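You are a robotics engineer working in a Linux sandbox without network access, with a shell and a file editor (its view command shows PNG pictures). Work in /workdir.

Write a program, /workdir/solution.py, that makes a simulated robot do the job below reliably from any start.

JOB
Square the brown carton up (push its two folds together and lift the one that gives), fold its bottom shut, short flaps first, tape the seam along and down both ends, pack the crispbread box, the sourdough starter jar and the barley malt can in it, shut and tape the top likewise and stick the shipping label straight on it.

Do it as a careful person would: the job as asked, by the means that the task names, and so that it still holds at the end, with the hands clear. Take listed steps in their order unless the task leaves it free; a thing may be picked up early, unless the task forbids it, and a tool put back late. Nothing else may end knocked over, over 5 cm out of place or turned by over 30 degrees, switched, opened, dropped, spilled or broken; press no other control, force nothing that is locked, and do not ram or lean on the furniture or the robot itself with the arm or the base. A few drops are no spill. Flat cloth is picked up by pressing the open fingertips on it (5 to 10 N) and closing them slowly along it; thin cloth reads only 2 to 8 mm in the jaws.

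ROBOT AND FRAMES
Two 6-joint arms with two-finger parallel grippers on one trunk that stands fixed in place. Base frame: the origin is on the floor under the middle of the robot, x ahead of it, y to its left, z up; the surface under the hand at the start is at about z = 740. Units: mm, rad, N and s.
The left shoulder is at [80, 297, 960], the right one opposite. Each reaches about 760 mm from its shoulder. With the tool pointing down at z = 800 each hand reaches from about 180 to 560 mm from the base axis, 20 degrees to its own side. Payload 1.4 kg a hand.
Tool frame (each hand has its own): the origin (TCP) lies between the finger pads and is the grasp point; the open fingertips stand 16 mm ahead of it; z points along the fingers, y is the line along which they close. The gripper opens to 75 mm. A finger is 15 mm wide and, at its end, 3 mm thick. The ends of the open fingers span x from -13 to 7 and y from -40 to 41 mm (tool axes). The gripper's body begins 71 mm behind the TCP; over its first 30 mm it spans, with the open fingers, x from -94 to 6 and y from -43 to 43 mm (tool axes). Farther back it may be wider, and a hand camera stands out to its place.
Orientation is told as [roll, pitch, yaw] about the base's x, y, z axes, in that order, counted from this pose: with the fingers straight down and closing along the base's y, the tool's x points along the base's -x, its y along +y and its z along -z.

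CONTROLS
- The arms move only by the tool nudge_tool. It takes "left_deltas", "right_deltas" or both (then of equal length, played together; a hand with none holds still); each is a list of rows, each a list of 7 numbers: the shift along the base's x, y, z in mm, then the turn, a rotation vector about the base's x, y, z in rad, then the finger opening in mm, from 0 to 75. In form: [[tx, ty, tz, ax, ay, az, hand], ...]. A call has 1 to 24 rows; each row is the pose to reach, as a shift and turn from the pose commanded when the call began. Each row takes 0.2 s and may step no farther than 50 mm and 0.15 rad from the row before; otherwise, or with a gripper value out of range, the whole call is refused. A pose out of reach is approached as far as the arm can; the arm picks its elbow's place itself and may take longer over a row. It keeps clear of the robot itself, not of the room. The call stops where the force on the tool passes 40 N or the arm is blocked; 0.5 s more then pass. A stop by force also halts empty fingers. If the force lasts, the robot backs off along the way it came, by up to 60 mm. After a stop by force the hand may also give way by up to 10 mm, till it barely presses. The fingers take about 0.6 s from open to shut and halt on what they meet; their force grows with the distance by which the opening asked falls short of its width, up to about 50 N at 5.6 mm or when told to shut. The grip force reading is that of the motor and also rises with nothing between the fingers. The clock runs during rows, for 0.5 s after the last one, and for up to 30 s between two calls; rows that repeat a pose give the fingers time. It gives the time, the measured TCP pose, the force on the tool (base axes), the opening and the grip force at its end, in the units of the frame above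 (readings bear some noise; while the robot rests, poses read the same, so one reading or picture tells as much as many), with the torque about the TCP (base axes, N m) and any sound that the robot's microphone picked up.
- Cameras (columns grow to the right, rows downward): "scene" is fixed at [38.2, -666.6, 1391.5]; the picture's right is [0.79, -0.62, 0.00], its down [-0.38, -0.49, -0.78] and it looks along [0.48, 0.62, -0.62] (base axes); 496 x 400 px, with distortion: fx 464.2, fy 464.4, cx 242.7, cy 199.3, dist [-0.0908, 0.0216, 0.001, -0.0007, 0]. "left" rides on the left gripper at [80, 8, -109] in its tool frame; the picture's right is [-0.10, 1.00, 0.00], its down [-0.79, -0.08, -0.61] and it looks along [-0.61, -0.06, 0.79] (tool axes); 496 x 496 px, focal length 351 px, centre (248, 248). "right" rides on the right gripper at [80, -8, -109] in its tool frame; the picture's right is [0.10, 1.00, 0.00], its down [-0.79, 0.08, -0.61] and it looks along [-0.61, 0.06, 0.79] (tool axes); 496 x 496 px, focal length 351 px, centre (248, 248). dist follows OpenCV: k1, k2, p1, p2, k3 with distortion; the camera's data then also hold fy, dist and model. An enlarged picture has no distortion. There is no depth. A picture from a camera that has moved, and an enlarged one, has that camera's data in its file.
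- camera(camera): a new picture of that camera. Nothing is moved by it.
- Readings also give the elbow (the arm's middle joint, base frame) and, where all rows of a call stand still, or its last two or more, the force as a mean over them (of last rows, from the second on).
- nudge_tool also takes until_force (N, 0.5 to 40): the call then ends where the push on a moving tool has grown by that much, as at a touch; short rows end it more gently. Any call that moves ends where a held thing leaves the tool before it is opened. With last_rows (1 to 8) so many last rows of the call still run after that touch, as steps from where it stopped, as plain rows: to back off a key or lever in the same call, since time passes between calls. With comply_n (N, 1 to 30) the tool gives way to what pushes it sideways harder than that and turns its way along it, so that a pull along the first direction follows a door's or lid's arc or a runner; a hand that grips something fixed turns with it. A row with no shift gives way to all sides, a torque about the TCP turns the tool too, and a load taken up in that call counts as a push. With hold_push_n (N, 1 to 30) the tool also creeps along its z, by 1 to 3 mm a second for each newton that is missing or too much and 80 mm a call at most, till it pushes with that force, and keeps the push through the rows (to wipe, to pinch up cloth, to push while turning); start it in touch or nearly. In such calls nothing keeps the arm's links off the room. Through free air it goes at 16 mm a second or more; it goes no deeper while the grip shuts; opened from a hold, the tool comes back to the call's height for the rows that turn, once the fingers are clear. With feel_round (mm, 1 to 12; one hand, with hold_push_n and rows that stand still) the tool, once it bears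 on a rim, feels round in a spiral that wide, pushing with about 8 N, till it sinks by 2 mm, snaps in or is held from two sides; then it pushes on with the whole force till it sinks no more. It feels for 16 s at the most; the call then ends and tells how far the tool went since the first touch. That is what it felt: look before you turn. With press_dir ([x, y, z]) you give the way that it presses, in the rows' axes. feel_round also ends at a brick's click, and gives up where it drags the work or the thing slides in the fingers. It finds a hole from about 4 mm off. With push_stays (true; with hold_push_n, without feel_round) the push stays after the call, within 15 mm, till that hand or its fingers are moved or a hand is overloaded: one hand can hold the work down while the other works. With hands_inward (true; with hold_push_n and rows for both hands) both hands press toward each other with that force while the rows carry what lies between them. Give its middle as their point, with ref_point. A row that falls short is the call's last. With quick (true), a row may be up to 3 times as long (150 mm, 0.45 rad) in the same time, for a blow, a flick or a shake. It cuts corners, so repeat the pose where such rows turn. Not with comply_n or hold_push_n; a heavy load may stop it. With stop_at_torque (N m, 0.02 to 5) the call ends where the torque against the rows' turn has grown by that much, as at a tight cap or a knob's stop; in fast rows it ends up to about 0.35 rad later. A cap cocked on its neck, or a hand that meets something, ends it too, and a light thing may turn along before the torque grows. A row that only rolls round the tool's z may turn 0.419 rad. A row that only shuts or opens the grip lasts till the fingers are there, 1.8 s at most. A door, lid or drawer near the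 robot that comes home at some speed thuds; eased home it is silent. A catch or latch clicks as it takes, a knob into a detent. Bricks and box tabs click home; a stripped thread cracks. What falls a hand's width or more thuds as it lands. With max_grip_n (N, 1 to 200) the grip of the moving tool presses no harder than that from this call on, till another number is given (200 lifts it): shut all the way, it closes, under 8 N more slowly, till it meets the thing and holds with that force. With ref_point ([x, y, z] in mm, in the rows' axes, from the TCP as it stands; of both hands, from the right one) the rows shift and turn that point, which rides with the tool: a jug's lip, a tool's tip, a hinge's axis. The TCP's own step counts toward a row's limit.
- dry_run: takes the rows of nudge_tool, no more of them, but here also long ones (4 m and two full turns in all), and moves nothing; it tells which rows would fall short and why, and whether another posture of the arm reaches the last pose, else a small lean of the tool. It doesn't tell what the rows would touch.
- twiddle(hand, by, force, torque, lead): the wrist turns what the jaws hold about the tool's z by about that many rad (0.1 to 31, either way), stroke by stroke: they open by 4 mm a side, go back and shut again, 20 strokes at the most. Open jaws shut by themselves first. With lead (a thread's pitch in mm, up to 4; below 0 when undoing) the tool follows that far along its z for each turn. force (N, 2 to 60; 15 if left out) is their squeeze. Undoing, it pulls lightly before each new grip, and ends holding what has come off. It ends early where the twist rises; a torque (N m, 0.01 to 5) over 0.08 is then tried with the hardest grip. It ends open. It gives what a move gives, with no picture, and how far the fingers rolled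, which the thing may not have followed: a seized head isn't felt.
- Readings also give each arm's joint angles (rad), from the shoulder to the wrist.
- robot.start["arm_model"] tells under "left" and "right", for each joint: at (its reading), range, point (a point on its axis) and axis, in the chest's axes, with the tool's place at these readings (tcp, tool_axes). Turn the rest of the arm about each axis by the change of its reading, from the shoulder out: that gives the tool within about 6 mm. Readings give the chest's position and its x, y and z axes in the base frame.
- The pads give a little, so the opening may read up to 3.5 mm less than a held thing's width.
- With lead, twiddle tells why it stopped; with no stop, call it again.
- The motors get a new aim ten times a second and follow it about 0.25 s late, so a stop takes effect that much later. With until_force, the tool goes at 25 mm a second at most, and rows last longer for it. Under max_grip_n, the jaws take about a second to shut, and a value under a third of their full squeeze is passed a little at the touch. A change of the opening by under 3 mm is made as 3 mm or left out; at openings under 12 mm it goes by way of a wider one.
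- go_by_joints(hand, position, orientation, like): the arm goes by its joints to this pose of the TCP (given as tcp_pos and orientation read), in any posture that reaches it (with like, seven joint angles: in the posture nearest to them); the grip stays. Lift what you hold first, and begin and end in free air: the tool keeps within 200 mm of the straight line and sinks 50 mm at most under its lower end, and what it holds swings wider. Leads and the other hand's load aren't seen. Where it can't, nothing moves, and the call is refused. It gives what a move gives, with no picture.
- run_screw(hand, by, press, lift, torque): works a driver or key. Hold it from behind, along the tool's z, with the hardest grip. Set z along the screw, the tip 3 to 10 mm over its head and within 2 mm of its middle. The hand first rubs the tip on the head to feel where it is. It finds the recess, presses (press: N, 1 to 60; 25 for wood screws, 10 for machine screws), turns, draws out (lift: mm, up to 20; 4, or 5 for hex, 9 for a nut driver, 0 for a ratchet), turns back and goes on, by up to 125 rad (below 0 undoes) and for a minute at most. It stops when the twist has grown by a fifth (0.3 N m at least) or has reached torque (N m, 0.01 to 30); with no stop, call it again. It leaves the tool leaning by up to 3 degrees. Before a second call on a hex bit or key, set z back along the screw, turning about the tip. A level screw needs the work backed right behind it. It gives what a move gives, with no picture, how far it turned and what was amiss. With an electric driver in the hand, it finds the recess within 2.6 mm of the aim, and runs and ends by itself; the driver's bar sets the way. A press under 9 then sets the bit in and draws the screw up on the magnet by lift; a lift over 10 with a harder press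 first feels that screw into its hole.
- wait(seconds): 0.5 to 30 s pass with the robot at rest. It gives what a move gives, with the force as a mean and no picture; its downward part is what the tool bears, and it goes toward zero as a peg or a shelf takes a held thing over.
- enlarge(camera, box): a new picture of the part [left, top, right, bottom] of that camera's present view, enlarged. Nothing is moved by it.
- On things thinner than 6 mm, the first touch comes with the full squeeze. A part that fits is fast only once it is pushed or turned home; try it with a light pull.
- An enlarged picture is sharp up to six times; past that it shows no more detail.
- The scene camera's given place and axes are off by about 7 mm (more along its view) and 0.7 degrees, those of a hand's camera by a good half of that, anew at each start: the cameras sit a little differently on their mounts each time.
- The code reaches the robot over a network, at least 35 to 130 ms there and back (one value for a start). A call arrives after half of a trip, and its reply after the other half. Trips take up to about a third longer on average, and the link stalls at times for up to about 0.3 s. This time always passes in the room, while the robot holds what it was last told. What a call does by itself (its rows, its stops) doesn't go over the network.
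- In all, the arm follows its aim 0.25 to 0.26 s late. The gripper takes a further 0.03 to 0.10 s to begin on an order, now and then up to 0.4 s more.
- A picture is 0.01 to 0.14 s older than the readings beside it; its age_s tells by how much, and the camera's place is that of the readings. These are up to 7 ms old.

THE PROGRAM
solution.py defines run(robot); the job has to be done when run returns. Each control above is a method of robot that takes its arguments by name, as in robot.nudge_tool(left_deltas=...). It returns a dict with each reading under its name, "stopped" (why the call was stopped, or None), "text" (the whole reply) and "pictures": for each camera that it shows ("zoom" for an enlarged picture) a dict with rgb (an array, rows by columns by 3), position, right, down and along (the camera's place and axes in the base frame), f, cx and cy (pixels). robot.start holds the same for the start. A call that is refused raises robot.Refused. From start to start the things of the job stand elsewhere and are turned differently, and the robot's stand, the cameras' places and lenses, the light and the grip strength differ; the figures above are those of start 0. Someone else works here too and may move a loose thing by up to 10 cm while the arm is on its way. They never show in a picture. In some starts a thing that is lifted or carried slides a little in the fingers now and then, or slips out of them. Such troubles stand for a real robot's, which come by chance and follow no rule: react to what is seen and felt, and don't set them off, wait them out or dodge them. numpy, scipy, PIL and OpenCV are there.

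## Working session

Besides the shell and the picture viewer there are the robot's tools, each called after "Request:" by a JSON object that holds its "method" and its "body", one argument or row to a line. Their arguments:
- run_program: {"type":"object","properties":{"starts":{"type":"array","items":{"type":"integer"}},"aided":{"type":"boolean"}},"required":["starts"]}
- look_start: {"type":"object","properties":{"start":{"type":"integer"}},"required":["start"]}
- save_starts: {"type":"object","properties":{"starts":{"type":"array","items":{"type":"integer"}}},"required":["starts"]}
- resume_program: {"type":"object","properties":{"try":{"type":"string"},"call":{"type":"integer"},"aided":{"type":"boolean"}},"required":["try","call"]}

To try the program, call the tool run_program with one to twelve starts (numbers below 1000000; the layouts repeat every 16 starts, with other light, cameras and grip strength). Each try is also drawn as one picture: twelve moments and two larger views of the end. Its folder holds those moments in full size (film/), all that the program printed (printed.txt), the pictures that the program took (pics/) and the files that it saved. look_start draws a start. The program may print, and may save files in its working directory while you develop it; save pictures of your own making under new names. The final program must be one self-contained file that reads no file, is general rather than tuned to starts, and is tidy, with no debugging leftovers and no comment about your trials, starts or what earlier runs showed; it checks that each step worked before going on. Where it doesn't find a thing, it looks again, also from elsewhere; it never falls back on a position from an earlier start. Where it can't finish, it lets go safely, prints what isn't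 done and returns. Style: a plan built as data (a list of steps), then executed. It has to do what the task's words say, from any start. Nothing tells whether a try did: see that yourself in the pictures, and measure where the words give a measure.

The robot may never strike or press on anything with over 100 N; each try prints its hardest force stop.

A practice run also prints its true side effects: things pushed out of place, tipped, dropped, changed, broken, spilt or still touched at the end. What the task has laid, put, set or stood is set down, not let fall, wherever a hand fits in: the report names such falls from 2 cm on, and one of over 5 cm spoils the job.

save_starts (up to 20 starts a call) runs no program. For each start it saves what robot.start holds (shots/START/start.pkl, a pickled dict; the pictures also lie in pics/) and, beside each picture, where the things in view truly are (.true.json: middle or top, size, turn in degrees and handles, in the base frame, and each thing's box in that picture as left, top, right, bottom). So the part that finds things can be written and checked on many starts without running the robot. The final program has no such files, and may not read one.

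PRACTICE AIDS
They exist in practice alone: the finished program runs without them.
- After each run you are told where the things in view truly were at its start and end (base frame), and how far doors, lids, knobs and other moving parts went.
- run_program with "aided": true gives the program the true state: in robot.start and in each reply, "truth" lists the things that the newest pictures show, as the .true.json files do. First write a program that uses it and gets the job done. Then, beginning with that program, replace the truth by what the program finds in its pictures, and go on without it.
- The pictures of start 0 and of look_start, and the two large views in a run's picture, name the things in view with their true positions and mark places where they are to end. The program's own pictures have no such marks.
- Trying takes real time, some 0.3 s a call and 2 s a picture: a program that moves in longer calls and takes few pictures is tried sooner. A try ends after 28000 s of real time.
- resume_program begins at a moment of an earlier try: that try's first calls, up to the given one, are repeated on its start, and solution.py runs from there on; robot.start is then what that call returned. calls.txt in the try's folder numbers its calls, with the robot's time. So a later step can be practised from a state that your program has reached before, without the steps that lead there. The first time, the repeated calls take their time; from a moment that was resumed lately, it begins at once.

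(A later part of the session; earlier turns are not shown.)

```bash
cd /workdir && W=170 dev/l | grep -v " l tip"
```

```text
#### 047_start4
[73] top true [445.0 109.2 818.3] ex[   1 -100    0] ey[100   1   0] yaw -89.4 fold 91 
[73]  r tip=[445.9 -6.9 867.7] e=[-2.2 3.6 1.9] eR=[0.8 -0.1 0.4] F=[-5.6 -3.5 1.1] gap=0.0
[74] 100 true [444.9 96.2 817.3] ex[   1 -100    0] ey[100   1   0] yaw -89.4 fold 81 
[75] free true [445.8 92.1 817.0] ex[   1 -100    0] ey[100   1   0] yaw -89.4 fold 78 
[76] later true [445.8 92.1 817.0] ex[   1 -100    0] ey[100   1   0] yaw -89.4 fold 78 
[78] top true [427.4 182.6 814.9] ex[-16 -99  -4] ey[ 99 -16   0] yaw -99.2 fold 120 
[78]  r tip=[444.9 72.8 828.9] e=[-0.9 -14.7 -5.4] eR=[-2.3 1.5 -1.1] F=[-5.5 -9.2 3.3] gap=0.0
[79] 100 true [423.3 153.3 816.9] ex[-15 -99   0] ey[ 99 -15   0] yaw -98.6 fold 78 
[80] free true [423.4 152.9 817.0] ex[-15 -99   0] ey[ 99 -15   0] yaw -98.6 fold 78 
[81] later true [423.4 152.9 817.0] ex[-15 -99   0] ey[ 99 -15   0] yaw -98.6 fold 78 
[83] top true [406.9 203.7 810.6] ex[-38 -92  -9] ey[ 93 -38   0] yaw -112.2 fold 135 
[83]  r tip=[411.4 117.2 844.7] e=[-10.4 -30.7 10.9] eR=[-4.3 4.9 -0.7] F=[-9.6 -17.9 9.6] gap=0.0
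[84] held true [406.1 205.2 812.2] ex[-38 -92 -10] ey[ 93 -38   0] yaw -112.2 fold 135 
[85] 100 true [404.8 188.6 816.2] ex[-35 -94   0] ey[ 94 -35   0] yaw -110.4 fold 106 
[86] free true [399.0 172.3 818.3] ex[-35 -94   0] ey[ 94 -35   0] yaw -110.4 fold 92 
[87] later true [399.0 172.3 818.3] ex[-35 -94   0] ey[ 94 -35   0] yaw -110.4 fold 92 
[89] top true [400.7 208.5 810.1] ex[-44 -90  -8] ey[ 90 -44   0] yaw -116.1 fold 135 
[89]  r tip=[378.9 129.9 841.4] e=[-11.3 -20.1 7.3] eR=[-3.1 3.6 -0.2] F=[-9.2 -14.9 7.7] gap=0.0
[90] 100 true [392.5 188.4 816.8] ex[-43 -90   0] ey[ 90 -43   0] yaw -115.5 fold 102 
[91] free true [387.6 177.2 818.3] ex[-43 -90   0] ey[ 90 -43   0] yaw -115.5 fold 92 
[92] later true [387.6 177.2 818.3] ex[-43 -90   0] ey[ 90 -43   0] yaw -115.5 fold 92 
  [95] >> right hand out of reach, approached as far as the arm can: row 5 (row 5: the arm would meet the robot's body; short by 4.0 mm and 0.052 rad)
  [96] >> right hand out of reach, approached as far as the arm can: row 1 (row 1: the arm would meet the robot's body; short by 6.0 mm and 0.07 rad)
  [97] >> right hand out of reach, approached as far as the arm can: row 1 (row 1: the arm would meet the robot's body; short by 9.0 mm and 0.105 rad)
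  [98] >> right hand out of reach, approached as far as the arm can: row 1 (row 1: the arm would meet the robot's body; short by 13.0 mm and 0.14 rad)
  [99] >> right hand out of reach, approached as far as the arm can: row 1 (row 1: the arm would meet the robot's body; short by 13.0 mm and 0.14 rad)
  [100] >> right hand out of reach, approached as far as the arm can: row 1 (row 1: the arm would meet the robot's body; short by 13.0 mm and 0.14 rad)
[100]  r tip=[303.7 60.9 827.2] e=[14.6 -2.1 -4.3] eR=[-1.8 7.8 4.7] F=[2.9 4.1 -1.0] gap=0.0
[103] see carton [387.8 175.7 818.4] yaw -115.7 fold 92 flaps [[0, 0, 0, 0], [0, 0, 0, 0]] | err [0.2 -1.5 0.1] 0.2deg fold 92  m=0.73 moved 1
  [104] >> right hand out of reach, approached as far as the arm can: row 1 (row 1: the arm would meet the robot's body; short by 18.0 mm and 0.14 rad)
  [105] >> right hand out of reach, approached as far as the arm can: row 1 (row 1: the arm would meet the robot's body; short by 25.0 mm and 0.14 rad)
  [106] >> right hand out of reach, approached as far as the arm can: row 1 (row 1: the arm would meet the robot's body; short by 32.0 mm and 0.14 rad)
[106]  r tip=[303.5 60.6 828.0] e=[5.9 -19.5 11.5] eR=[-1.7 7.8 5.0] F=[2.8 4.1 -0.8] gap=0.0
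[106]  true [387.6 177.2 818.3] ex[-43 -90   0] ey[ 90 -43   0] yaw -115.5 fold 92 
  [107] >> right hand out of reach, approached as far as the arm can: row 1 (row 1: the arm would meet the robot's body; short by 35.0 mm and 0.122 rad)
  [108] >> right hand out of reach, approached as far as the arm can: row 1 (row 1: the arm would meet the robot's body; short by 22.0 mm and 0.07 rad)
  [109] >> right hand out of reach, approached as far as the arm can: row 1 (row 1: the arm would meet the robot's body; short by 28.0 mm and 0.087 rad)
[109]  r tip=[303.0 59.9 827.4] e=[0.2 -30.9 10.8] eR=[-1.9 7.8 5.0] F=[2.4 3.3 -1.0] gap=0.0
[109]  true [379.4 161.7 817.4] ex[-42 -91   0] ey[ 91 -42   0] yaw -114.8 fold 80 
[110]  r tip=[307.4 91.9 867.5] e=[3.3 1.7 -0.8] eR=[0.1 0.7 1.1] F=[-3.1 -4.3 -3.8] gap=0.0
[110]  true [384.5 180.2 849.9] ex[-48 -88  -2] ey[ 85 -46 -25] yaw -118.7 fold 96 
  !! left room -0.09 q -0.19 0.67 1.15 1.63 1.02 -0.77
[111]  r tip=[312.5 100.9 952.2] e=[8.2 10.1 10.3] eR=[3.2 -0.8 1.1] F=[-2.0 -1.9 -3.2] gap=0.0
[111]  true [374.2 192.2 890.9] ex[-58 -81   3] ey[ 43 -34 -84] yaw -125.4 fold 98 
  !! left room -0.07 q -0.17 0.65 1.17 1.61 1.01 -0.72
[112]  r tip=[376.7 -112.5 939.9] e=[3.6 1.1 -1.5] eR=[-0.2 0.8 1.4] F=[-7.1 -4.9 -1.4] gap=0.0
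[112]  true [367.6 1.8 888.4] ex[  -7 -100   -5] ey[ 28   3 -96] yaw -94.0 fold 100 
[113]  r tip=[373.3 -113.2 941.2] e=[0.4 0.3 -0.3] eR=[0.1 1.4 1.9] F=[-8.0 -3.5 -2.3] gap=0.0
[113]  true [367.8 0.3 888.8] ex[  -8 -100   -4] ey[ 29   2 -96] yaw -94.5 fold 100 
[114]  r tip=[375.8 -113.4 934.7] e=[2.7 -0.1 7.1] eR=[0.9 0.9 1.5] F=[0.7 -5.1 4.8] gap=0.0
[114]  true [364.7 0.9 880.9] ex[  -6 -100   -2] ey[ 25   0 -97] yaw -93.4 fold 96 
[115]  r tip=[404.2 -111.0 926.4] e=[2.6 2.2 3.3] eR=[1.2 0.6 1.3] F=[-7.8 -4.2 0.2] gap=0.0
[115]  true [390.0 2.2 875.1] ex[  -9 -100    0] ey[ 13  -1 -99] yaw -95.1 fold 98 
[116]  r tip=[426.9 -110.7 916.1] e=[1.0 2.5 1.0] eR=[1.2 1.3 1.5] F=[-9.7 -4.3 -1.0] gap=0.0
[116]  true [407.4 2.7 868.0] ex[-10 -99  -1] ey[   0    1 -100] yaw -95.8 fold 99 
  [117] >> right hand out of reach, approached as far as the arm can: row 5 (row 5: joint 4 at its end (1 is at the shoulder); short by 7.0 mm and 0.017 rad)
[117]  r tip=[439.5 -111.0 910.0] e=[-9.7 2.2 6.2] eR=[1.2 2.3 1.4] F=[-8.0 -2.7 -0.1] gap=0.0
[117]  true [418.3 1.7 866.0] ex[-17 -99   0] ey[   0    0 -100] yaw -99.7 fold 101 
  [118] >> right hand out of reach, approached as far as the arm can: row 2 (row 2: joint 4 at its end (1 is at the shoulder); short by 15.0 mm and 0.035 rad)
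[118]  r tip=[441.7 -112.7 909.7] e=[-7.7 8.5 5.8] eR=[1.5 1.8 1.1] F=[-1.5 0.2 1.3] gap=0.0
[118]  true [418.3 3.2 866.0] ex[-16 -99   0] ey[   0    0 -100] yaw -99.2 fold 98 
[119]  r tip=[453.3 -146.8 904.9] e=[3.2 1.6 -3.9] eR=[0.6 -0.9 0.5] F=[0.6 0.8 -2.1] gap=0.0
[119]  true [418.3 3.2 866.0] ex[-16 -99   0] ey[   0    0 -100] yaw -99.2 fold 98 
[121]  r tip=[376.9 -54.5 1029.8] e=[-0.7 1.2 0.5] eR=[0.1 -0.3 0.2] F=[4.6 3.8 3.8] gap=74.4
[124] see carton [418.0 0.9 865.6] yaw -99.1 fold 99 flaps [[0, 0, 0, 0], [0, 0, 0, 0]] | err [-0.3 -2.3 -0.4] 0.1deg fold 98  m=0.75 moved 32
step 5 after call 124
```

```bash
cd /workdir; ls; wc -l src/*.py dev/*.py
```

```text
dev
pics
runs
shots
solution.py
src
start0
tmp
   241 src/10_geometry.py
   351 src/20_arms.py
   297 src/30_vision.py
   130 src/40_things.py
   195 src/50_bench.py
   117 src/60_goods.py
   205 src/70_carton.py
     6 src/80_tape.py
    11 src/90_plan.py
    63 dev/cal1.py
    31 dev/cal2.py
    17 dev/cal3.py
    36 dev/cal4.py
    35 dev/cal5.py
    19 dev/cam0.py
    46 dev/chk.py
     5 dev/dev.py
    22 dev/exp.py
    21 dev/hull.py
   115 dev/kin.py
    35 dev/lay.py
    28 dev/mont.py
   130 dev/rig0.py
   157 dev/rig1.py
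   127 dev/tail.py
    26 dev/v1.py
  2466 total
```

```bash
cd /workdir; cat src/00*.py src/10_geometry.py src/20_arms.py
```

```text
"""Square a carton up, tape its bottom, pack it, tape its top and label it."""
import itertools
import math
import re

import cv2
import numpy as np
from scipy.spatial.transform import Rotation

# ---------------------------------------------------------------- geometry (mm; degrees unless said otherwise)

X, Y, Z = np.eye(3)
DOWN = np.diag([-1.0, 1.0, -1.0])
HANDS = ('left', 'right')
SIDE = {'left': 1.0, 'right': -1.0}
OTHER = {'left': 'right', 'right': 'left'}
TABLE = 740.0
CORNERS = np.array(list(itertools.product((-1.0, 1.0), repeat=3)))


def vec(*values):
    return np.array(values, float)


def norm(v):
    return float(np.linalg.norm(v))


def unit(v):
    return np.asarray(v, float) / norm(v)


def sin(angle):
    return math.sin(math.radians(angle))


def cos(angle):
    return math.cos(math.radians(angle))


def wrap(angle, period=360.0):
    return (angle + period / 2) % period - period / 2


def heading(angle):
    return vec(cos(angle), sin(angle), 0.0)


def bearing(v):
    return math.degrees(math.atan2(v[1], v[0]))


def level(p, z):
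    return vec(p[0], p[1], z)


def skew(v):
    return np.array([[0.0, -v[2], v[1]], [v[2], 0.0, -v[0]], [-v[1], v[0], 0.0]])


def spin(axis, radians):
    """Rotation matrices about a unit axis, for one angle or an array of them."""
    k = skew(axis)
    radians = np.asarray(radians, float)[..., None, None]
    return np.eye(3) + np.sin(radians) * k + (1 - np.cos(radians)) * (k @ k)


def turn(axis, angle):
    return spin(axis, math.radians(angle))


def rotvec(matrix):
    return Rotation.from_matrix(matrix).as_rotvec()


def from_rotvec(v):
    return spin(unit(v), norm(v)) if norm(v) > 1e-12 else np.eye(3)


class Pose:
    """A place p and axes R (as columns) in some frame."""

    def __init__(self, p=(0, 0, 0), R=None):
        self.p = np.array(p, float)
        self.R = np.eye(3) if R is None else np.array(R, float)

    def __mul__(self, other):
        return Pose(self.p + self.R @ other.p, self.R @ other.R)

    def __call__(self, points):
        return np.asarray(points, float) @ self.R.T + self.p

    @property
    def yaw(self):
        return bearing(self.R[:, 0])

    def inv(self):
        return Pose(-self.R.T @ self.p, self.R.T)

    def shifted(self, shift):
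        return Pose(self.p + shift, self.R)

    def turned(self, axis, angle, about=None):
        q = turn(axis, angle)
        about = self.p if about is None else about
        return Pose(about + q @ (self.p - about), q @ self.R)

    def toward(self, other, share):
        return Pose(self.p + share * (other.p - self.p), from_rotvec(share * rotvec(other.R @ self.R.T)) @ self.R)

    def gap_to(self, other):
        """Distance in mm and turn in rad."""
        return norm(other.p - self.p), norm(rotvec(other.R @ self.R.T))


def lying(x, y, z, yaw):
    return Pose((x, y, z), turn(Z, yaw))


def box_corners(low, high):
    return (vec(*low) + high) / 2 + CORNERS * (vec(*high) - low) / 2


def drum_corners(centre, radius, low, high):
    rim = [vec(*centre, 0) + radius * heading(a) for a in range(0, 360, 15)]
    return np.array([p + z * Z for z in (low, high) for p in rim])


# ---------------------------------------------------------------- the arms' build (joint angles in rad)

JOINT_RANGE = np.array([[-2.583, 3.019], [-1.536, 2.059], [0.035, 3.054],
                        [-1.536, 1.536], [0.035, 3.107], [-2.059, 2.059]])
UPPER_ARM, FOREARM, WRIST, HAND = vec(0, 0, 264), vec(245, 0, 60), vec(0, 0, -74), vec(44, 0, 166.3)
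FOOT = {hand: vec(60, 300 * SIDE[hand], 960) for hand in HANDS}
TIP = vec(-3, 0, 16)


def arm_chain(hand, q):
    """Joint places, joint axes, and the tool's place and axes, for one set of joint angles or an array of them."""
    s = SIDE[hand]
    plane = spin(Z, -s * q[..., 0])
    upper = plane @ spin(Y, q[..., 1])
    fore = upper @ spin(Y, q[..., 2] - math.pi / 2)
    link = fore @ spin(Y, q[..., 3] - math.pi / 2)
    swung = link @ spin(X, s * (q[..., 4] - math.pi / 2))
    tool = swung @ spin(Z, s * q[..., 5]) @ DOWN
    base = FOOT[hand] + 0 * plane[..., 0]
    shoulder = base + 20 * plane[..., 0]
    elbow = shoulder + upper @ UPPER_ARM
    wrist = elbow + fore @ FOREARM
    centre = wrist + link @ WRIST
    places = np.stack([base, shoulder, elbow, wrist, centre, centre], -2)
    axes = np.stack([-s * plane[..., 2]] + 3 * [plane[..., 1]] + [s * link[..., 0], s * swung[..., 2]], -2)
    return places, axes, centre + tool @ HAND, tool


def tool_at(hand, q):
    return Pose(*arm_chain(hand, q)[2:])


def jacobian(hand, q, point=None):
    """How a point that rides on the tool shifts (mm) and turns with each joint."""
    places, axes, tcp, _ = arm_chain(hand, q)
    return np.vstack([np.cross(axes, (tcp if point is None else point) - places).T, axes.T])


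def joint_torques(hand, q, force, at):
    """Torques (N m) with which the joints give a force at a point of the tool."""
    return jacobian(hand, q, tool_at(hand, q)(at))[:3].T @ force / 1000


def own_weight(hand, q):
    """Torques (N m) with which the joints bear the arm."""
    places, axes, tcp, tool = arm_chain(hand, q)
    masses = ((1.47, (places[1] + places[2]) / 2, 2), (0.98, (places[2] + places[3]) / 2, 3), (0.47, places[3], 3),
              (0.40, places[4], 4), (0.87, tcp + tool @ vec(-39, 0, -101), 6))
    return sum(9.81e-3 * mass * np.cross(axes, place - places)[:, 2] * (np.arange(6) < joints)
               for mass, place, joints in masses)


def joints_for(hand, pose):
    """Joint angles (elbow up) for a tool pose, and the least room to a joint's end (below 0: out of reach)."""
    s = SIDE[hand]
    centre = pose.p - pose.R @ HAND - FOOT[hand]
    swing = math.atan2(centre[1], centre[0])
    local = spin(Z, -swing) @ pose.R
    sideways = math.asin(np.clip(local[1, 2], -1, 1))
    pitch = math.atan2(-local[0, 2], -local[2, 2])
    rest = (spin(Y, pitch) @ spin(X, sideways)).T @ local @ DOWN
    out = math.hypot(centre[0], centre[1]) - 20 - WRIST[2] * math.sin(pitch)
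    up = centre[2] - WRIST[2] * math.cos(pitch)
    upper, fore = norm(UPPER_ARM), norm(FOREARM)
    cosine = (out ** 2 + up ** 2 - upper ** 2 - fore ** 2) / (2 * upper * fore)
    bend = math.acos(np.clip(cosine, -1, 1))
    shoulder = math.atan2(out, up) - math.atan2(fore * math.sin(bend), upper + fore * math.cos(bend))
    elbow = bend + math.atan2(FOREARM[2], FOREARM[0])
    q = vec(-s * swing, shoulder, elbow, wrap(pitch + math.pi - shoulder - elbow, 2 * math.pi),
            math.pi / 2 + s * sideways, s * math.atan2(rest[1, 0], rest[0, 0]))
    room = min(np.min(q - JOINT_RANGE[:, 0]), np.min(JOINT_RANGE[:, 1] - q), bend - 0.15)
    return q, (room if cosine < 1 else 0.85 - cosine)


def down(yaw=0.0, lean=0.0, side=0.0):
    """Tool axes: the fingers swing from straight down by `lean` toward the heading `yaw` and by `side` to its left."""
    return turn(Z, yaw) @ turn(Y, -lean) @ turn(X, side) @ DOWN


def tool_axes(along, back):
    """Tool axes with z along the fingers and x (the camera's side) as near to `back` as can be."""
    z = unit(along)
    x = unit(back - z * np.dot(back, z))
    return np.column_stack([x, np.cross(z, x), z])


def placed(point, R, local=TIP):
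    """The tool pose with axes R that puts a point of the tool, by default the fingertips, at a place."""
    return Pose(point - R @ local, R)


def hand_balls(hand, gap):
    """Balls (x, y, z, radius in tool axes) that cover the fingers, the gripper and its camera."""
    s = SIDE[hand]
    finger = ((-3, 12, 5, 2), (-8, -5, 10, 3), (-14, -25, 15, 6), (-10, -50, 16, 10), (-42, -52, 18, 10),
              (-68, -62, 12, 8))
    balls = [(x, k * min(gap / 2 + out, 47 - r), z, r) for k in (1, -1) for x, z, r, out in finger]
    balls += [(x, y, -87, 19) for x in (-77, -44, -11) for y in (-26, 0, 26)]
    balls += [(-44, 0, z, 33) for z in (-120, -145, -166)]
    return np.array(balls + [(85, 8 * s, -120, 19), (55, 6 * s, -130, 9), (25, 3 * s, -138, 9)], float)


def arm_balls(hand, q, on_tool):
    """Middles and radii of balls that cover the arm and what rides on its tool."""
    places, axes, tcp, tool = arm_chain(hand, q)
    middles = [tcp[..., None, :] + on_tool[:, :3] @ np.swapaxes(tool, -1, -2)]
    radii = [on_tool[:, 3]]
    for first, shares, radius in ((1, np.linspace(0.3, 1, 5), 48), (2, np.linspace(0.14, 1, 7), 42), (3, vec(0.5), 40)):
        start, end = places[..., first, None, :], places[..., first + 1, None, :]
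        middles.append(start + shares[:, None] * (end - start))
        radii.append(np.full(len(shares), radius))
    middles.append(places[..., 4, None, :] + SIDE[hand] * vec(40, 68)[:, None] * axes[..., 4, None, :])
    return np.concatenate(middles, -2), np.concatenate(radii + [vec(33, 33)])


# ---------------------------------------------------------------- moving the arms

STIFFNESS = vec(80, 80, 80, 10, 10, 10)
FRICTION = vec(6.5, 11, 17.5, 21.5, 19.5, 15.5) / 1000
LOAD_FRICTION = vec(0, 1.7, 0, 0, 0, 0) / 1000
SAG = vec(0, 0.55, 0.45, 0, 0, 0) / 1000
FLEX = vec(0, 0.8, 0.6, 5, 9, 9) / 1000
PLAY = vec(3, 0.8, 0.6, 2.1, 3, 2.5) / 1000
NO_FORCE = np.zeros(3)
# Unknown errors. For each arm: six joint zeros, its foot's shift and turn, its camera's shift and turn.
ERROR_SLOT = {'left': slice(0, 18), 'right': slice(18, 36), 'scene': slice(36, 42)}
ERROR_SIZE = np.r_[2 * [0.015, 0.015, 0.015, 0.05, 0.035, 0.04, 2, 2, 2, 0.004, 0.004, 0.001,
                        3, 3, 3, 0.006, 0.006, 0.006], 5, 5, 5, 0.008, 0.008, 0.008]


def first_errors():
    """The errors to start from and their covariance; the joint zeros cancel at the middle of the work space."""
    errors, mixing = np.zeros(len(ERROR_SIZE)), np.eye(len(ERROR_SIZE))
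    for hand in HANDS:
        at = ERROR_SLOT[hand].start
        errors[at + 8], errors[at + 10] = -3.0, -0.015
        middle = joints_for(hand, Pose((375, 250 * SIDE[hand], 900), DOWN))[0]
        mixing[at + 6:at + 9, at:at + 6] = -jacobian(hand, middle)[:3]
    return errors, mixing @ np.diag(ERROR_SIZE ** 2) @ mixing.T


def displaced(pose, error):
    return Pose(pose.p + error[:3], from_rotvec(error[3:]) @ pose.R)


def footing(hand, errors):
    """How the whole arm is displaced."""
    return displaced(Pose(FOOT[hand]), errors[ERROR_SLOT[hand]][6:12]) * Pose(-FOOT[hand])


def true_tool(hand, q, errors):
    return footing(hand, errors) * tool_at(hand, q + errors[ERROR_SLOT[hand]][:6])


class Trouble(Exception):
    """A step has not worked."""


class Way:
    """A pose that a hand passes, with its finger gap there and the force that it gives at the tool point `at`."""

    def __init__(self, pose, gap=None, force=NO_FORCE, at=TIP, pace=35.0, rest=0):
        self.pose, self.gap, self.force, self.at, self.pace, self.rest = pose, gap, force, at, pace, rest


class Load:
    """What a hand carries: its weight, its middle of mass and balls that cover it, in tool axes."""

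    def __init__(self, weight=0.0, middle=NO_FORCE, balls=()):
        self.weight, self.middle, self.balls = weight, middle, np.reshape(balls, (-1, 4))


class Arms:
    """Moves both hands to true poses, allowing for the joints' errors, friction and give."""

    def __init__(self, robot):
        self.robot = robot
        self.reply = robot.start
        self.errors, self.doubt = first_errors()
        self.load = {hand: Load() for hand in HANDS}
        self.gap = {hand: float(np.clip(self.reply[hand + '_finger_gap'], 0, 75)) for hand in HANDS}
        self.sent, self.goal, self.drag, self.trim = {}, {}, {}, {}
        self.adrift = set()
        self.heard = ''
        for hand in HANDS:
            self.take_stock(hand)

    def take_stock(self, hand):
        """The hand is commanded to where it is."""
        self.sent[hand] = self.reading(hand)
        self.drag[hand], self.trim[hand] = np.zeros(6), np.zeros(6)
        self.goal[hand] = Way(self.sent[hand])
        self.goal[hand] = Way(self.pose(hand))

    def call(self, control, **arguments):
        reply = getattr(self.robot, control)(**arguments)
        if 'left_tcp_pos' in reply:
            self.reply = reply
        if control not in ('camera', 'enlarge'):
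            self.heard += ' '.join(re.findall(r'heard: (.*)', reply['text'])) + ' '
        return reply

    def reading(self, hand):
        angles = Rotation.from_euler('xyz', self.reply[hand + '_orientation'])
        return Pose(self.reply[hand + '_tcp_pos'], angles.as_matrix() @ DOWN)

    def opening(self, hand):
        return self.reply[hand + '_finger_gap']

    def force(self, hand):
        return np.array(self.reply[hand + '_wrist_force'], float)

    def effort(self, hand, q, way):
        """Joint torques for the load and the push."""
        load = self.load[hand]
        return joint_torques(hand, q, load.weight * Z, load.middle) + joint_torques(hand, q, way.force, way.at)

    def bent_joints(self, hand):
        """The joint angles as read, with the links' bend but without the zeros' errors."""
        q = joints_for(hand, self.reading(hand))[0]
        return q - FLEX * (own_weight(hand, q) + self.effort(hand, q, self.goal[hand])) - PLAY * self.drag[hand]

    def pose(self, hand):
        return true_tool(hand, self.bent_joints(hand), self.errors)

    def joints(self, hand, pose):
        return joints_for(hand, footing(hand, self.errors).inv() * pose)

    def tip(self, hand):
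        return self.pose(hand)(TIP)

    def aim(self, hand):
        return self.goal[hand].pose

    def on_tool(self, hand, gap=None):
        gap = max(self.gap[hand], self.opening(hand)) if gap is None else gap
        return np.vstack([hand_balls(hand, gap), self.load[hand].balls])

    def command_for(self, hand, q, way, drag):
        effort, weight = self.effort(hand, q, way), own_weight(hand, q)
        q = (q - self.errors[ERROR_SLOT[hand]][:6] + self.trim[hand] + FLEX * (weight + effort) + SAG * weight
             + effort / STIFFNESS + drag * (FRICTION + LOAD_FRICTION * np.abs(weight + effort) + PLAY))
        return np.clip(q, JOINT_RANGE[:, 0] + 0.01, JOINT_RANGE[:, 1] - 0.01)

    def spread(self, stages):
        """Cuts stages (each a dict of hand: Way) into short steps."""
        last, gaps, steps = dict(self.goal), dict(self.gap), []
        for stage in stages:
            count = 1
            for hand, way in stage.items():
                shift, angle = last[hand].pose.gap_to(way.pose)
                count = max(count, math.ceil(max(shift / way.pace, angle / min(0.13, 0.04 + way.pace / 400)) - 0.01))
                gaps[hand] = gaps[hand] if way.gap is None else way.gap
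            for i in range(count + max(way.rest for way in stage.values())):
                share = min(1.0, (i + 1) / count)
                steps.append({hand: Way(last[hand].pose.toward(way.pose, share), gaps[hand],
                                        last[hand].force + share * (way.force - last[hand].force), way.at)
                              for hand, way in stage.items()})
            last.update(stage)
        return steps

    def rows_for(self, steps):
        """For each row and each hand that it moves: the pose to command, the Way and the joints' drag."""
        sent, drag, rows = dict(self.sent), dict(self.drag), []
        joints = {hand: self.joints(hand, self.aim(hand))[0] for hand in HANDS}
        for number, step in enumerate(steps):
            wanted, count = {}, 1
            for hand, way in step.items():
                q, room = self.joints(hand, way.pose)
                if room < -0.2:
                    raise Trouble(f'the {hand} hand cannot reach {way.pose.p.round()}')
                drag[hand] = np.clip(drag[hand] + (q - joints[hand]) / 0.002, -1, 1)
                joints[hand] = q
                wanted[hand] = tool_at(hand, self.command_for(hand, q, way, drag[hand]))
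                shift, angle = sent[hand].gap_to(wanted[hand])
                count = max(count, math.ceil(max(shift / 49, angle / 0.147)))
            rows += [(number, {hand: (sent[hand].toward(wanted[hand], (i + 1) / count), step[hand], drag[hand])
                               for hand in step}) for i in range(count)]
            sent.update(wanted)
        return rows

    def deltas(self, hand, rows):
        """The hand's rows for the robot, and its state after each of them."""
        sent, way = self.sent[hand], self.goal[hand]
        states = [(sent, Way(way.pose, self.gap[hand], way.force, way.at), self.drag[hand])]
        for _, row in rows:
            states.append(row.get(hand, states[-1]))
        return [[*map(float, pose.p - sent.p), *map(float, rotvec(pose.R @ sent.R.T)), float(way.gap)]
                for pose, way, _ in states[1:]], states

    def run(self, *stages, letting_go=False, **options):
        """Takes the hands through the stages. With letting_go it goes on when something leaves the fingers."""
        steps, shortfalls = self.spread(stages), 0
        while steps:
            rows = self.rows_for(steps)
            while len(rows) > 24:
                rows = [row for row in rows if row[0] < rows[24][0]] or rows[:24]
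            moves = {hand: self.deltas(hand, rows) for hand in HANDS if any(hand in row for _, row in rows)}
            reply = self.call('nudge_tool', **{hand + '_deltas': move[0] for hand, move in moves.items()}, **options)
            short = {hand: (int(row), float(by)) for hand, row, by in
                     re.findall(r'(\w+) hand out of reach.*?row (\d+).*?short by ([\d.]+)', reply['text'])}
            last = [int(row) for row in re.findall(r'row (\d+)', reply['stopped'] or '')]
            last = min(last + [row for row, _ in short.values()] + [len(rows)])
            for hand, (_, states) in moves.items():
                self.sent[hand], self.goal[hand], self.drag[hand] = states[last]
                self.gap[hand] = self.goal[hand].gap
                if reply['stopped']:
                    self.take_stock(hand)
                elif hand in short:
                    step = states[last - 1][0].gap_to(self.sent[hand])[0]
                    self.sent[hand] = self.sent[hand].toward(states[last - 1][0], short[hand][1] / max(step, short[hand][1], 1))
                    self.adrift.add(hand)
            if reply['stopped'] and not (letting_go and 'left the tool' in reply['stopped']):
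                self.adrift.update(moves)
                raise Trouble(reply['stopped'].split(';')[0])
            shortfalls += bool(short)
            if shortfalls > 6:
                raise Trouble('the arms cannot go that way')
            steps = steps[rows[last - 1][0] + 1:]

    def grip(self, hand, gap, **options):
        way = self.goal[hand]
        self.run({hand: Way(way.pose, gap, way.force, way.at, rest=2)}, letting_go=True, **options)

    def settle(self, *hands):
        """In free air: takes out the error that the joints' friction has left."""
        for _ in range(2):
            hands = [hand for hand in hands if norm(self.tip(hand) - self.aim(hand)(TIP)) > 2]
            for hand in hands:
                miss = self.joints(hand, self.aim(hand))[0] - self.joints(hand, self.pose(hand))[0]
                miss = np.where(np.abs(miss) > 0.0025, miss, 0).clip(-0.02, 0.02)
                self.trim[hand] = self.trim[hand] + np.where(miss * self.drag[hand] < 0, miss / 2, miss)
                self.drag[hand] = np.where(miss, np.sign(miss), self.drag[hand])
            if hands:
                self.run({hand: Way(self.aim(hand), rest=1) for hand in hands})

    def regain(self):
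        """In free air: makes sure again of the commanded pose after rows that fell short."""
        for hand in sorted(self.adrift):
            self.take_stock(hand)
            pose = self.sent[hand]
            try:
                self.call('go_by_joints', hand=hand, position=list(map(float, pose.p)),
                          orientation=list(map(float, Rotation.from_matrix(pose.R @ DOWN).as_euler('xyz'))),
                          like=list(map(float, self.reply[hand + '_joint angles'])))
            except self.robot.Refused:
                continue
            self.adrift.discard(hand)


# ---------------------------------------------------------------- free ways through the room

BODY = (Pose((45, 0, 800)), vec(115, 370, 105)), (Pose((60, 300, 950)), vec(55, 55, 60)), \
    (Pose((60, -300, 950)), vec(55, 55, 60))
HOME = {hand: Pose((235, 325 * SIDE[hand], 965), down(-12 * SIDE[hand], 3)) for hand in HANDS}


def block(pose, low, high):
    """A box as its middle's pose and its half sizes."""
    return pose * Pose((vec(*low) + high) / 2), (vec(*high) - low) / 2


def off_block(middles, radii, pose, half):
    out = np.abs(pose.inv()(middles)) - half
    return (np.linalg.norm(np.maximum(out, 0), axis=-1) + np.minimum(out.max(-1), 0) - radii).min(-1)


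def off_balls(middles, radii, others, other_radii):
    apart = np.linalg.norm(middles[..., :, None, :] - others[..., None, :, :], axis=-1)
    return (apart - radii[:, None] - other_radii).min((-1, -2))


def joint_line(stations):
    """Joint angles in small steps through the stations."""
    line = [stations[0]]
    for start, end in zip(stations, stations[1:]):
        count = max(1, math.ceil(np.max(np.abs(end - start) / vec(0.07, 0.07, 0.07, 0.1, 0.1, 0.12))))
        line += [start + (end - start) * (i + 1) / count for i in range(count)]
    return np.array(line)


class Router:
    """Finds ways for the hands that keep clear of the blocks, the robot's body and each other."""

    MARGIN = 22.0
    ARM_MARGIN = 18.0

    def __init__(self, arms, blocks):
        self.arms, self.blocks = arms, blocks

    def clearance(self, hand, q, other=None, gap=None):
        """Free distance (mm) at joint angles q; `other` are the other arm's."""
        on_tool = self.arms.on_tool(hand, gap)
        middles, radii = arm_balls(hand, q, on_tool)
        n = len(on_tool)
        free = [off_block(middles, radii, *b) for b in self.blocks]
        free += [off_block(middles[..., :n, :], radii[:n], *b) for b in BODY]
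        free.append(off_balls(middles[..., :n, :], radii[:n], middles[..., n:n + 7, :], radii[n:n + 7]))
        if other is not None:
            others = arm_balls(OTHER[hand], other, self.arms.on_tool(OTHER[hand]))
            free.append(off_balls(middles, radii, *others) - self.ARM_MARGIN)
        return np.min(free, 0)

    def shortfall(self, hand, line, other):
        """By how much a line comes nearer to things than the margin, or than its own ends do."""
        free = self.clearance(hand, line, other)
        tips = arm_chain(hand, line)[2]
        wanted = np.full(len(line), self.MARGIN)
        for end in (0, -1):
            wanted = np.minimum(wanted, free[end] - 2 + 0.2 * np.linalg.norm(tips - tips[end], axis=1))
        return float(np.max(wanted - free))

    def line(self, hand, start, end, other=None):
        def raised(q, height):
            pose = tool_at(hand, q)
            for shift in (height * Z, height * Z - 0.3 * height * pose.R[:, 2], -height * pose.R[:, 2]):
                lifted, room = joints_for(hand, pose.shifted(shift))
                if room > 0.03:
                    return lifted
            return np.clip(q - vec(0, height / 400, 0, 0, 0, 0), *JOINT_RANGE.T)

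        firsts = [[]] + [[raised(start, height)] for height in (50, 110, 180)]
        lasts = [[]] + [[raised(end, height)] for height in (50, 110, 180)]
        dice = np.random.default_rng(0)
        middles = [[], [joints_for(hand, HOME[hand])[0]]]
        middles += [[np.clip((start + end) / 2 - vec(0, 0.2, 0, 0, 0, 0) + dice.normal(0, 0.35, 6),
                             JOINT_RANGE[:, 0] + 0.1, JOINT_RANGE[:, 1] - 0.1)] for _ in range(25)]
        lines = sorted((joint_line([start] + a + b + c + [end]) for a in firsts for b in middles for c in lasts),
                       key=len)
        best = None
        for line in lines:
            short = self.shortfall(hand, line, other)
            if best is None or short < best[0]:
                best = short, line
            if short <= 0:
                break
        return best

    def stages(self, targets, pace):
        """Stages that bring the hands to their target poses: together if that is safe, else in turn."""
        starts = {hand: joints_for(hand, self.arms.aim(hand))[0] for hand in HANDS}
        ends = {hand: joints_for(hand, pose)[0] for hand, pose in targets.items()}
        for hand, pose in targets.items():
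            if joints_for(hand, pose)[1] < -0.1:
                raise Trouble(f'the {hand} hand cannot reach {pose.p.round()}')
        plans = []
        if len(targets) == 2:
            lines = {hand: self.line(hand, starts[hand], ends[hand])[1] for hand in HANDS}
            shares = np.linspace(0, 1, max(len(line) for line in lines.values()))
            lines = {hand: np.column_stack([np.interp(shares, np.linspace(0, 1, len(line)), q) for q in line.T])
                     for hand, line in lines.items()}
            plans.append((max(self.shortfall(hand, lines[hand], lines[OTHER[hand]]) for hand in HANDS),
                          [{hand: lines[hand][i] for hand in HANDS} for i in range(1, len(shares))]))
        for order in itertools.permutations(targets):
            if not plans or min(short for short, _ in plans) > 0:
                now, worst, plan = dict(starts), -math.inf, []
                for hand in order:
                    short, line = self.line(hand, starts[hand], ends[hand], now[OTHER[hand]])
                    now[hand], worst, plan = ends[hand], max(worst, short), plan + [{hand: q} for q in line[1:]]
                plans.append((worst, plan))
        short, plan = min(plans, key=lambda p: p[0])
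        if short > self.MARGIN:
            raise Trouble('there is no free way for the hands')
        return [{hand: Way(tool_at(hand, q), pace=pace) for hand, q in step.items()} for step in plan]cat: 'src/00*.py': No such file or directory
```

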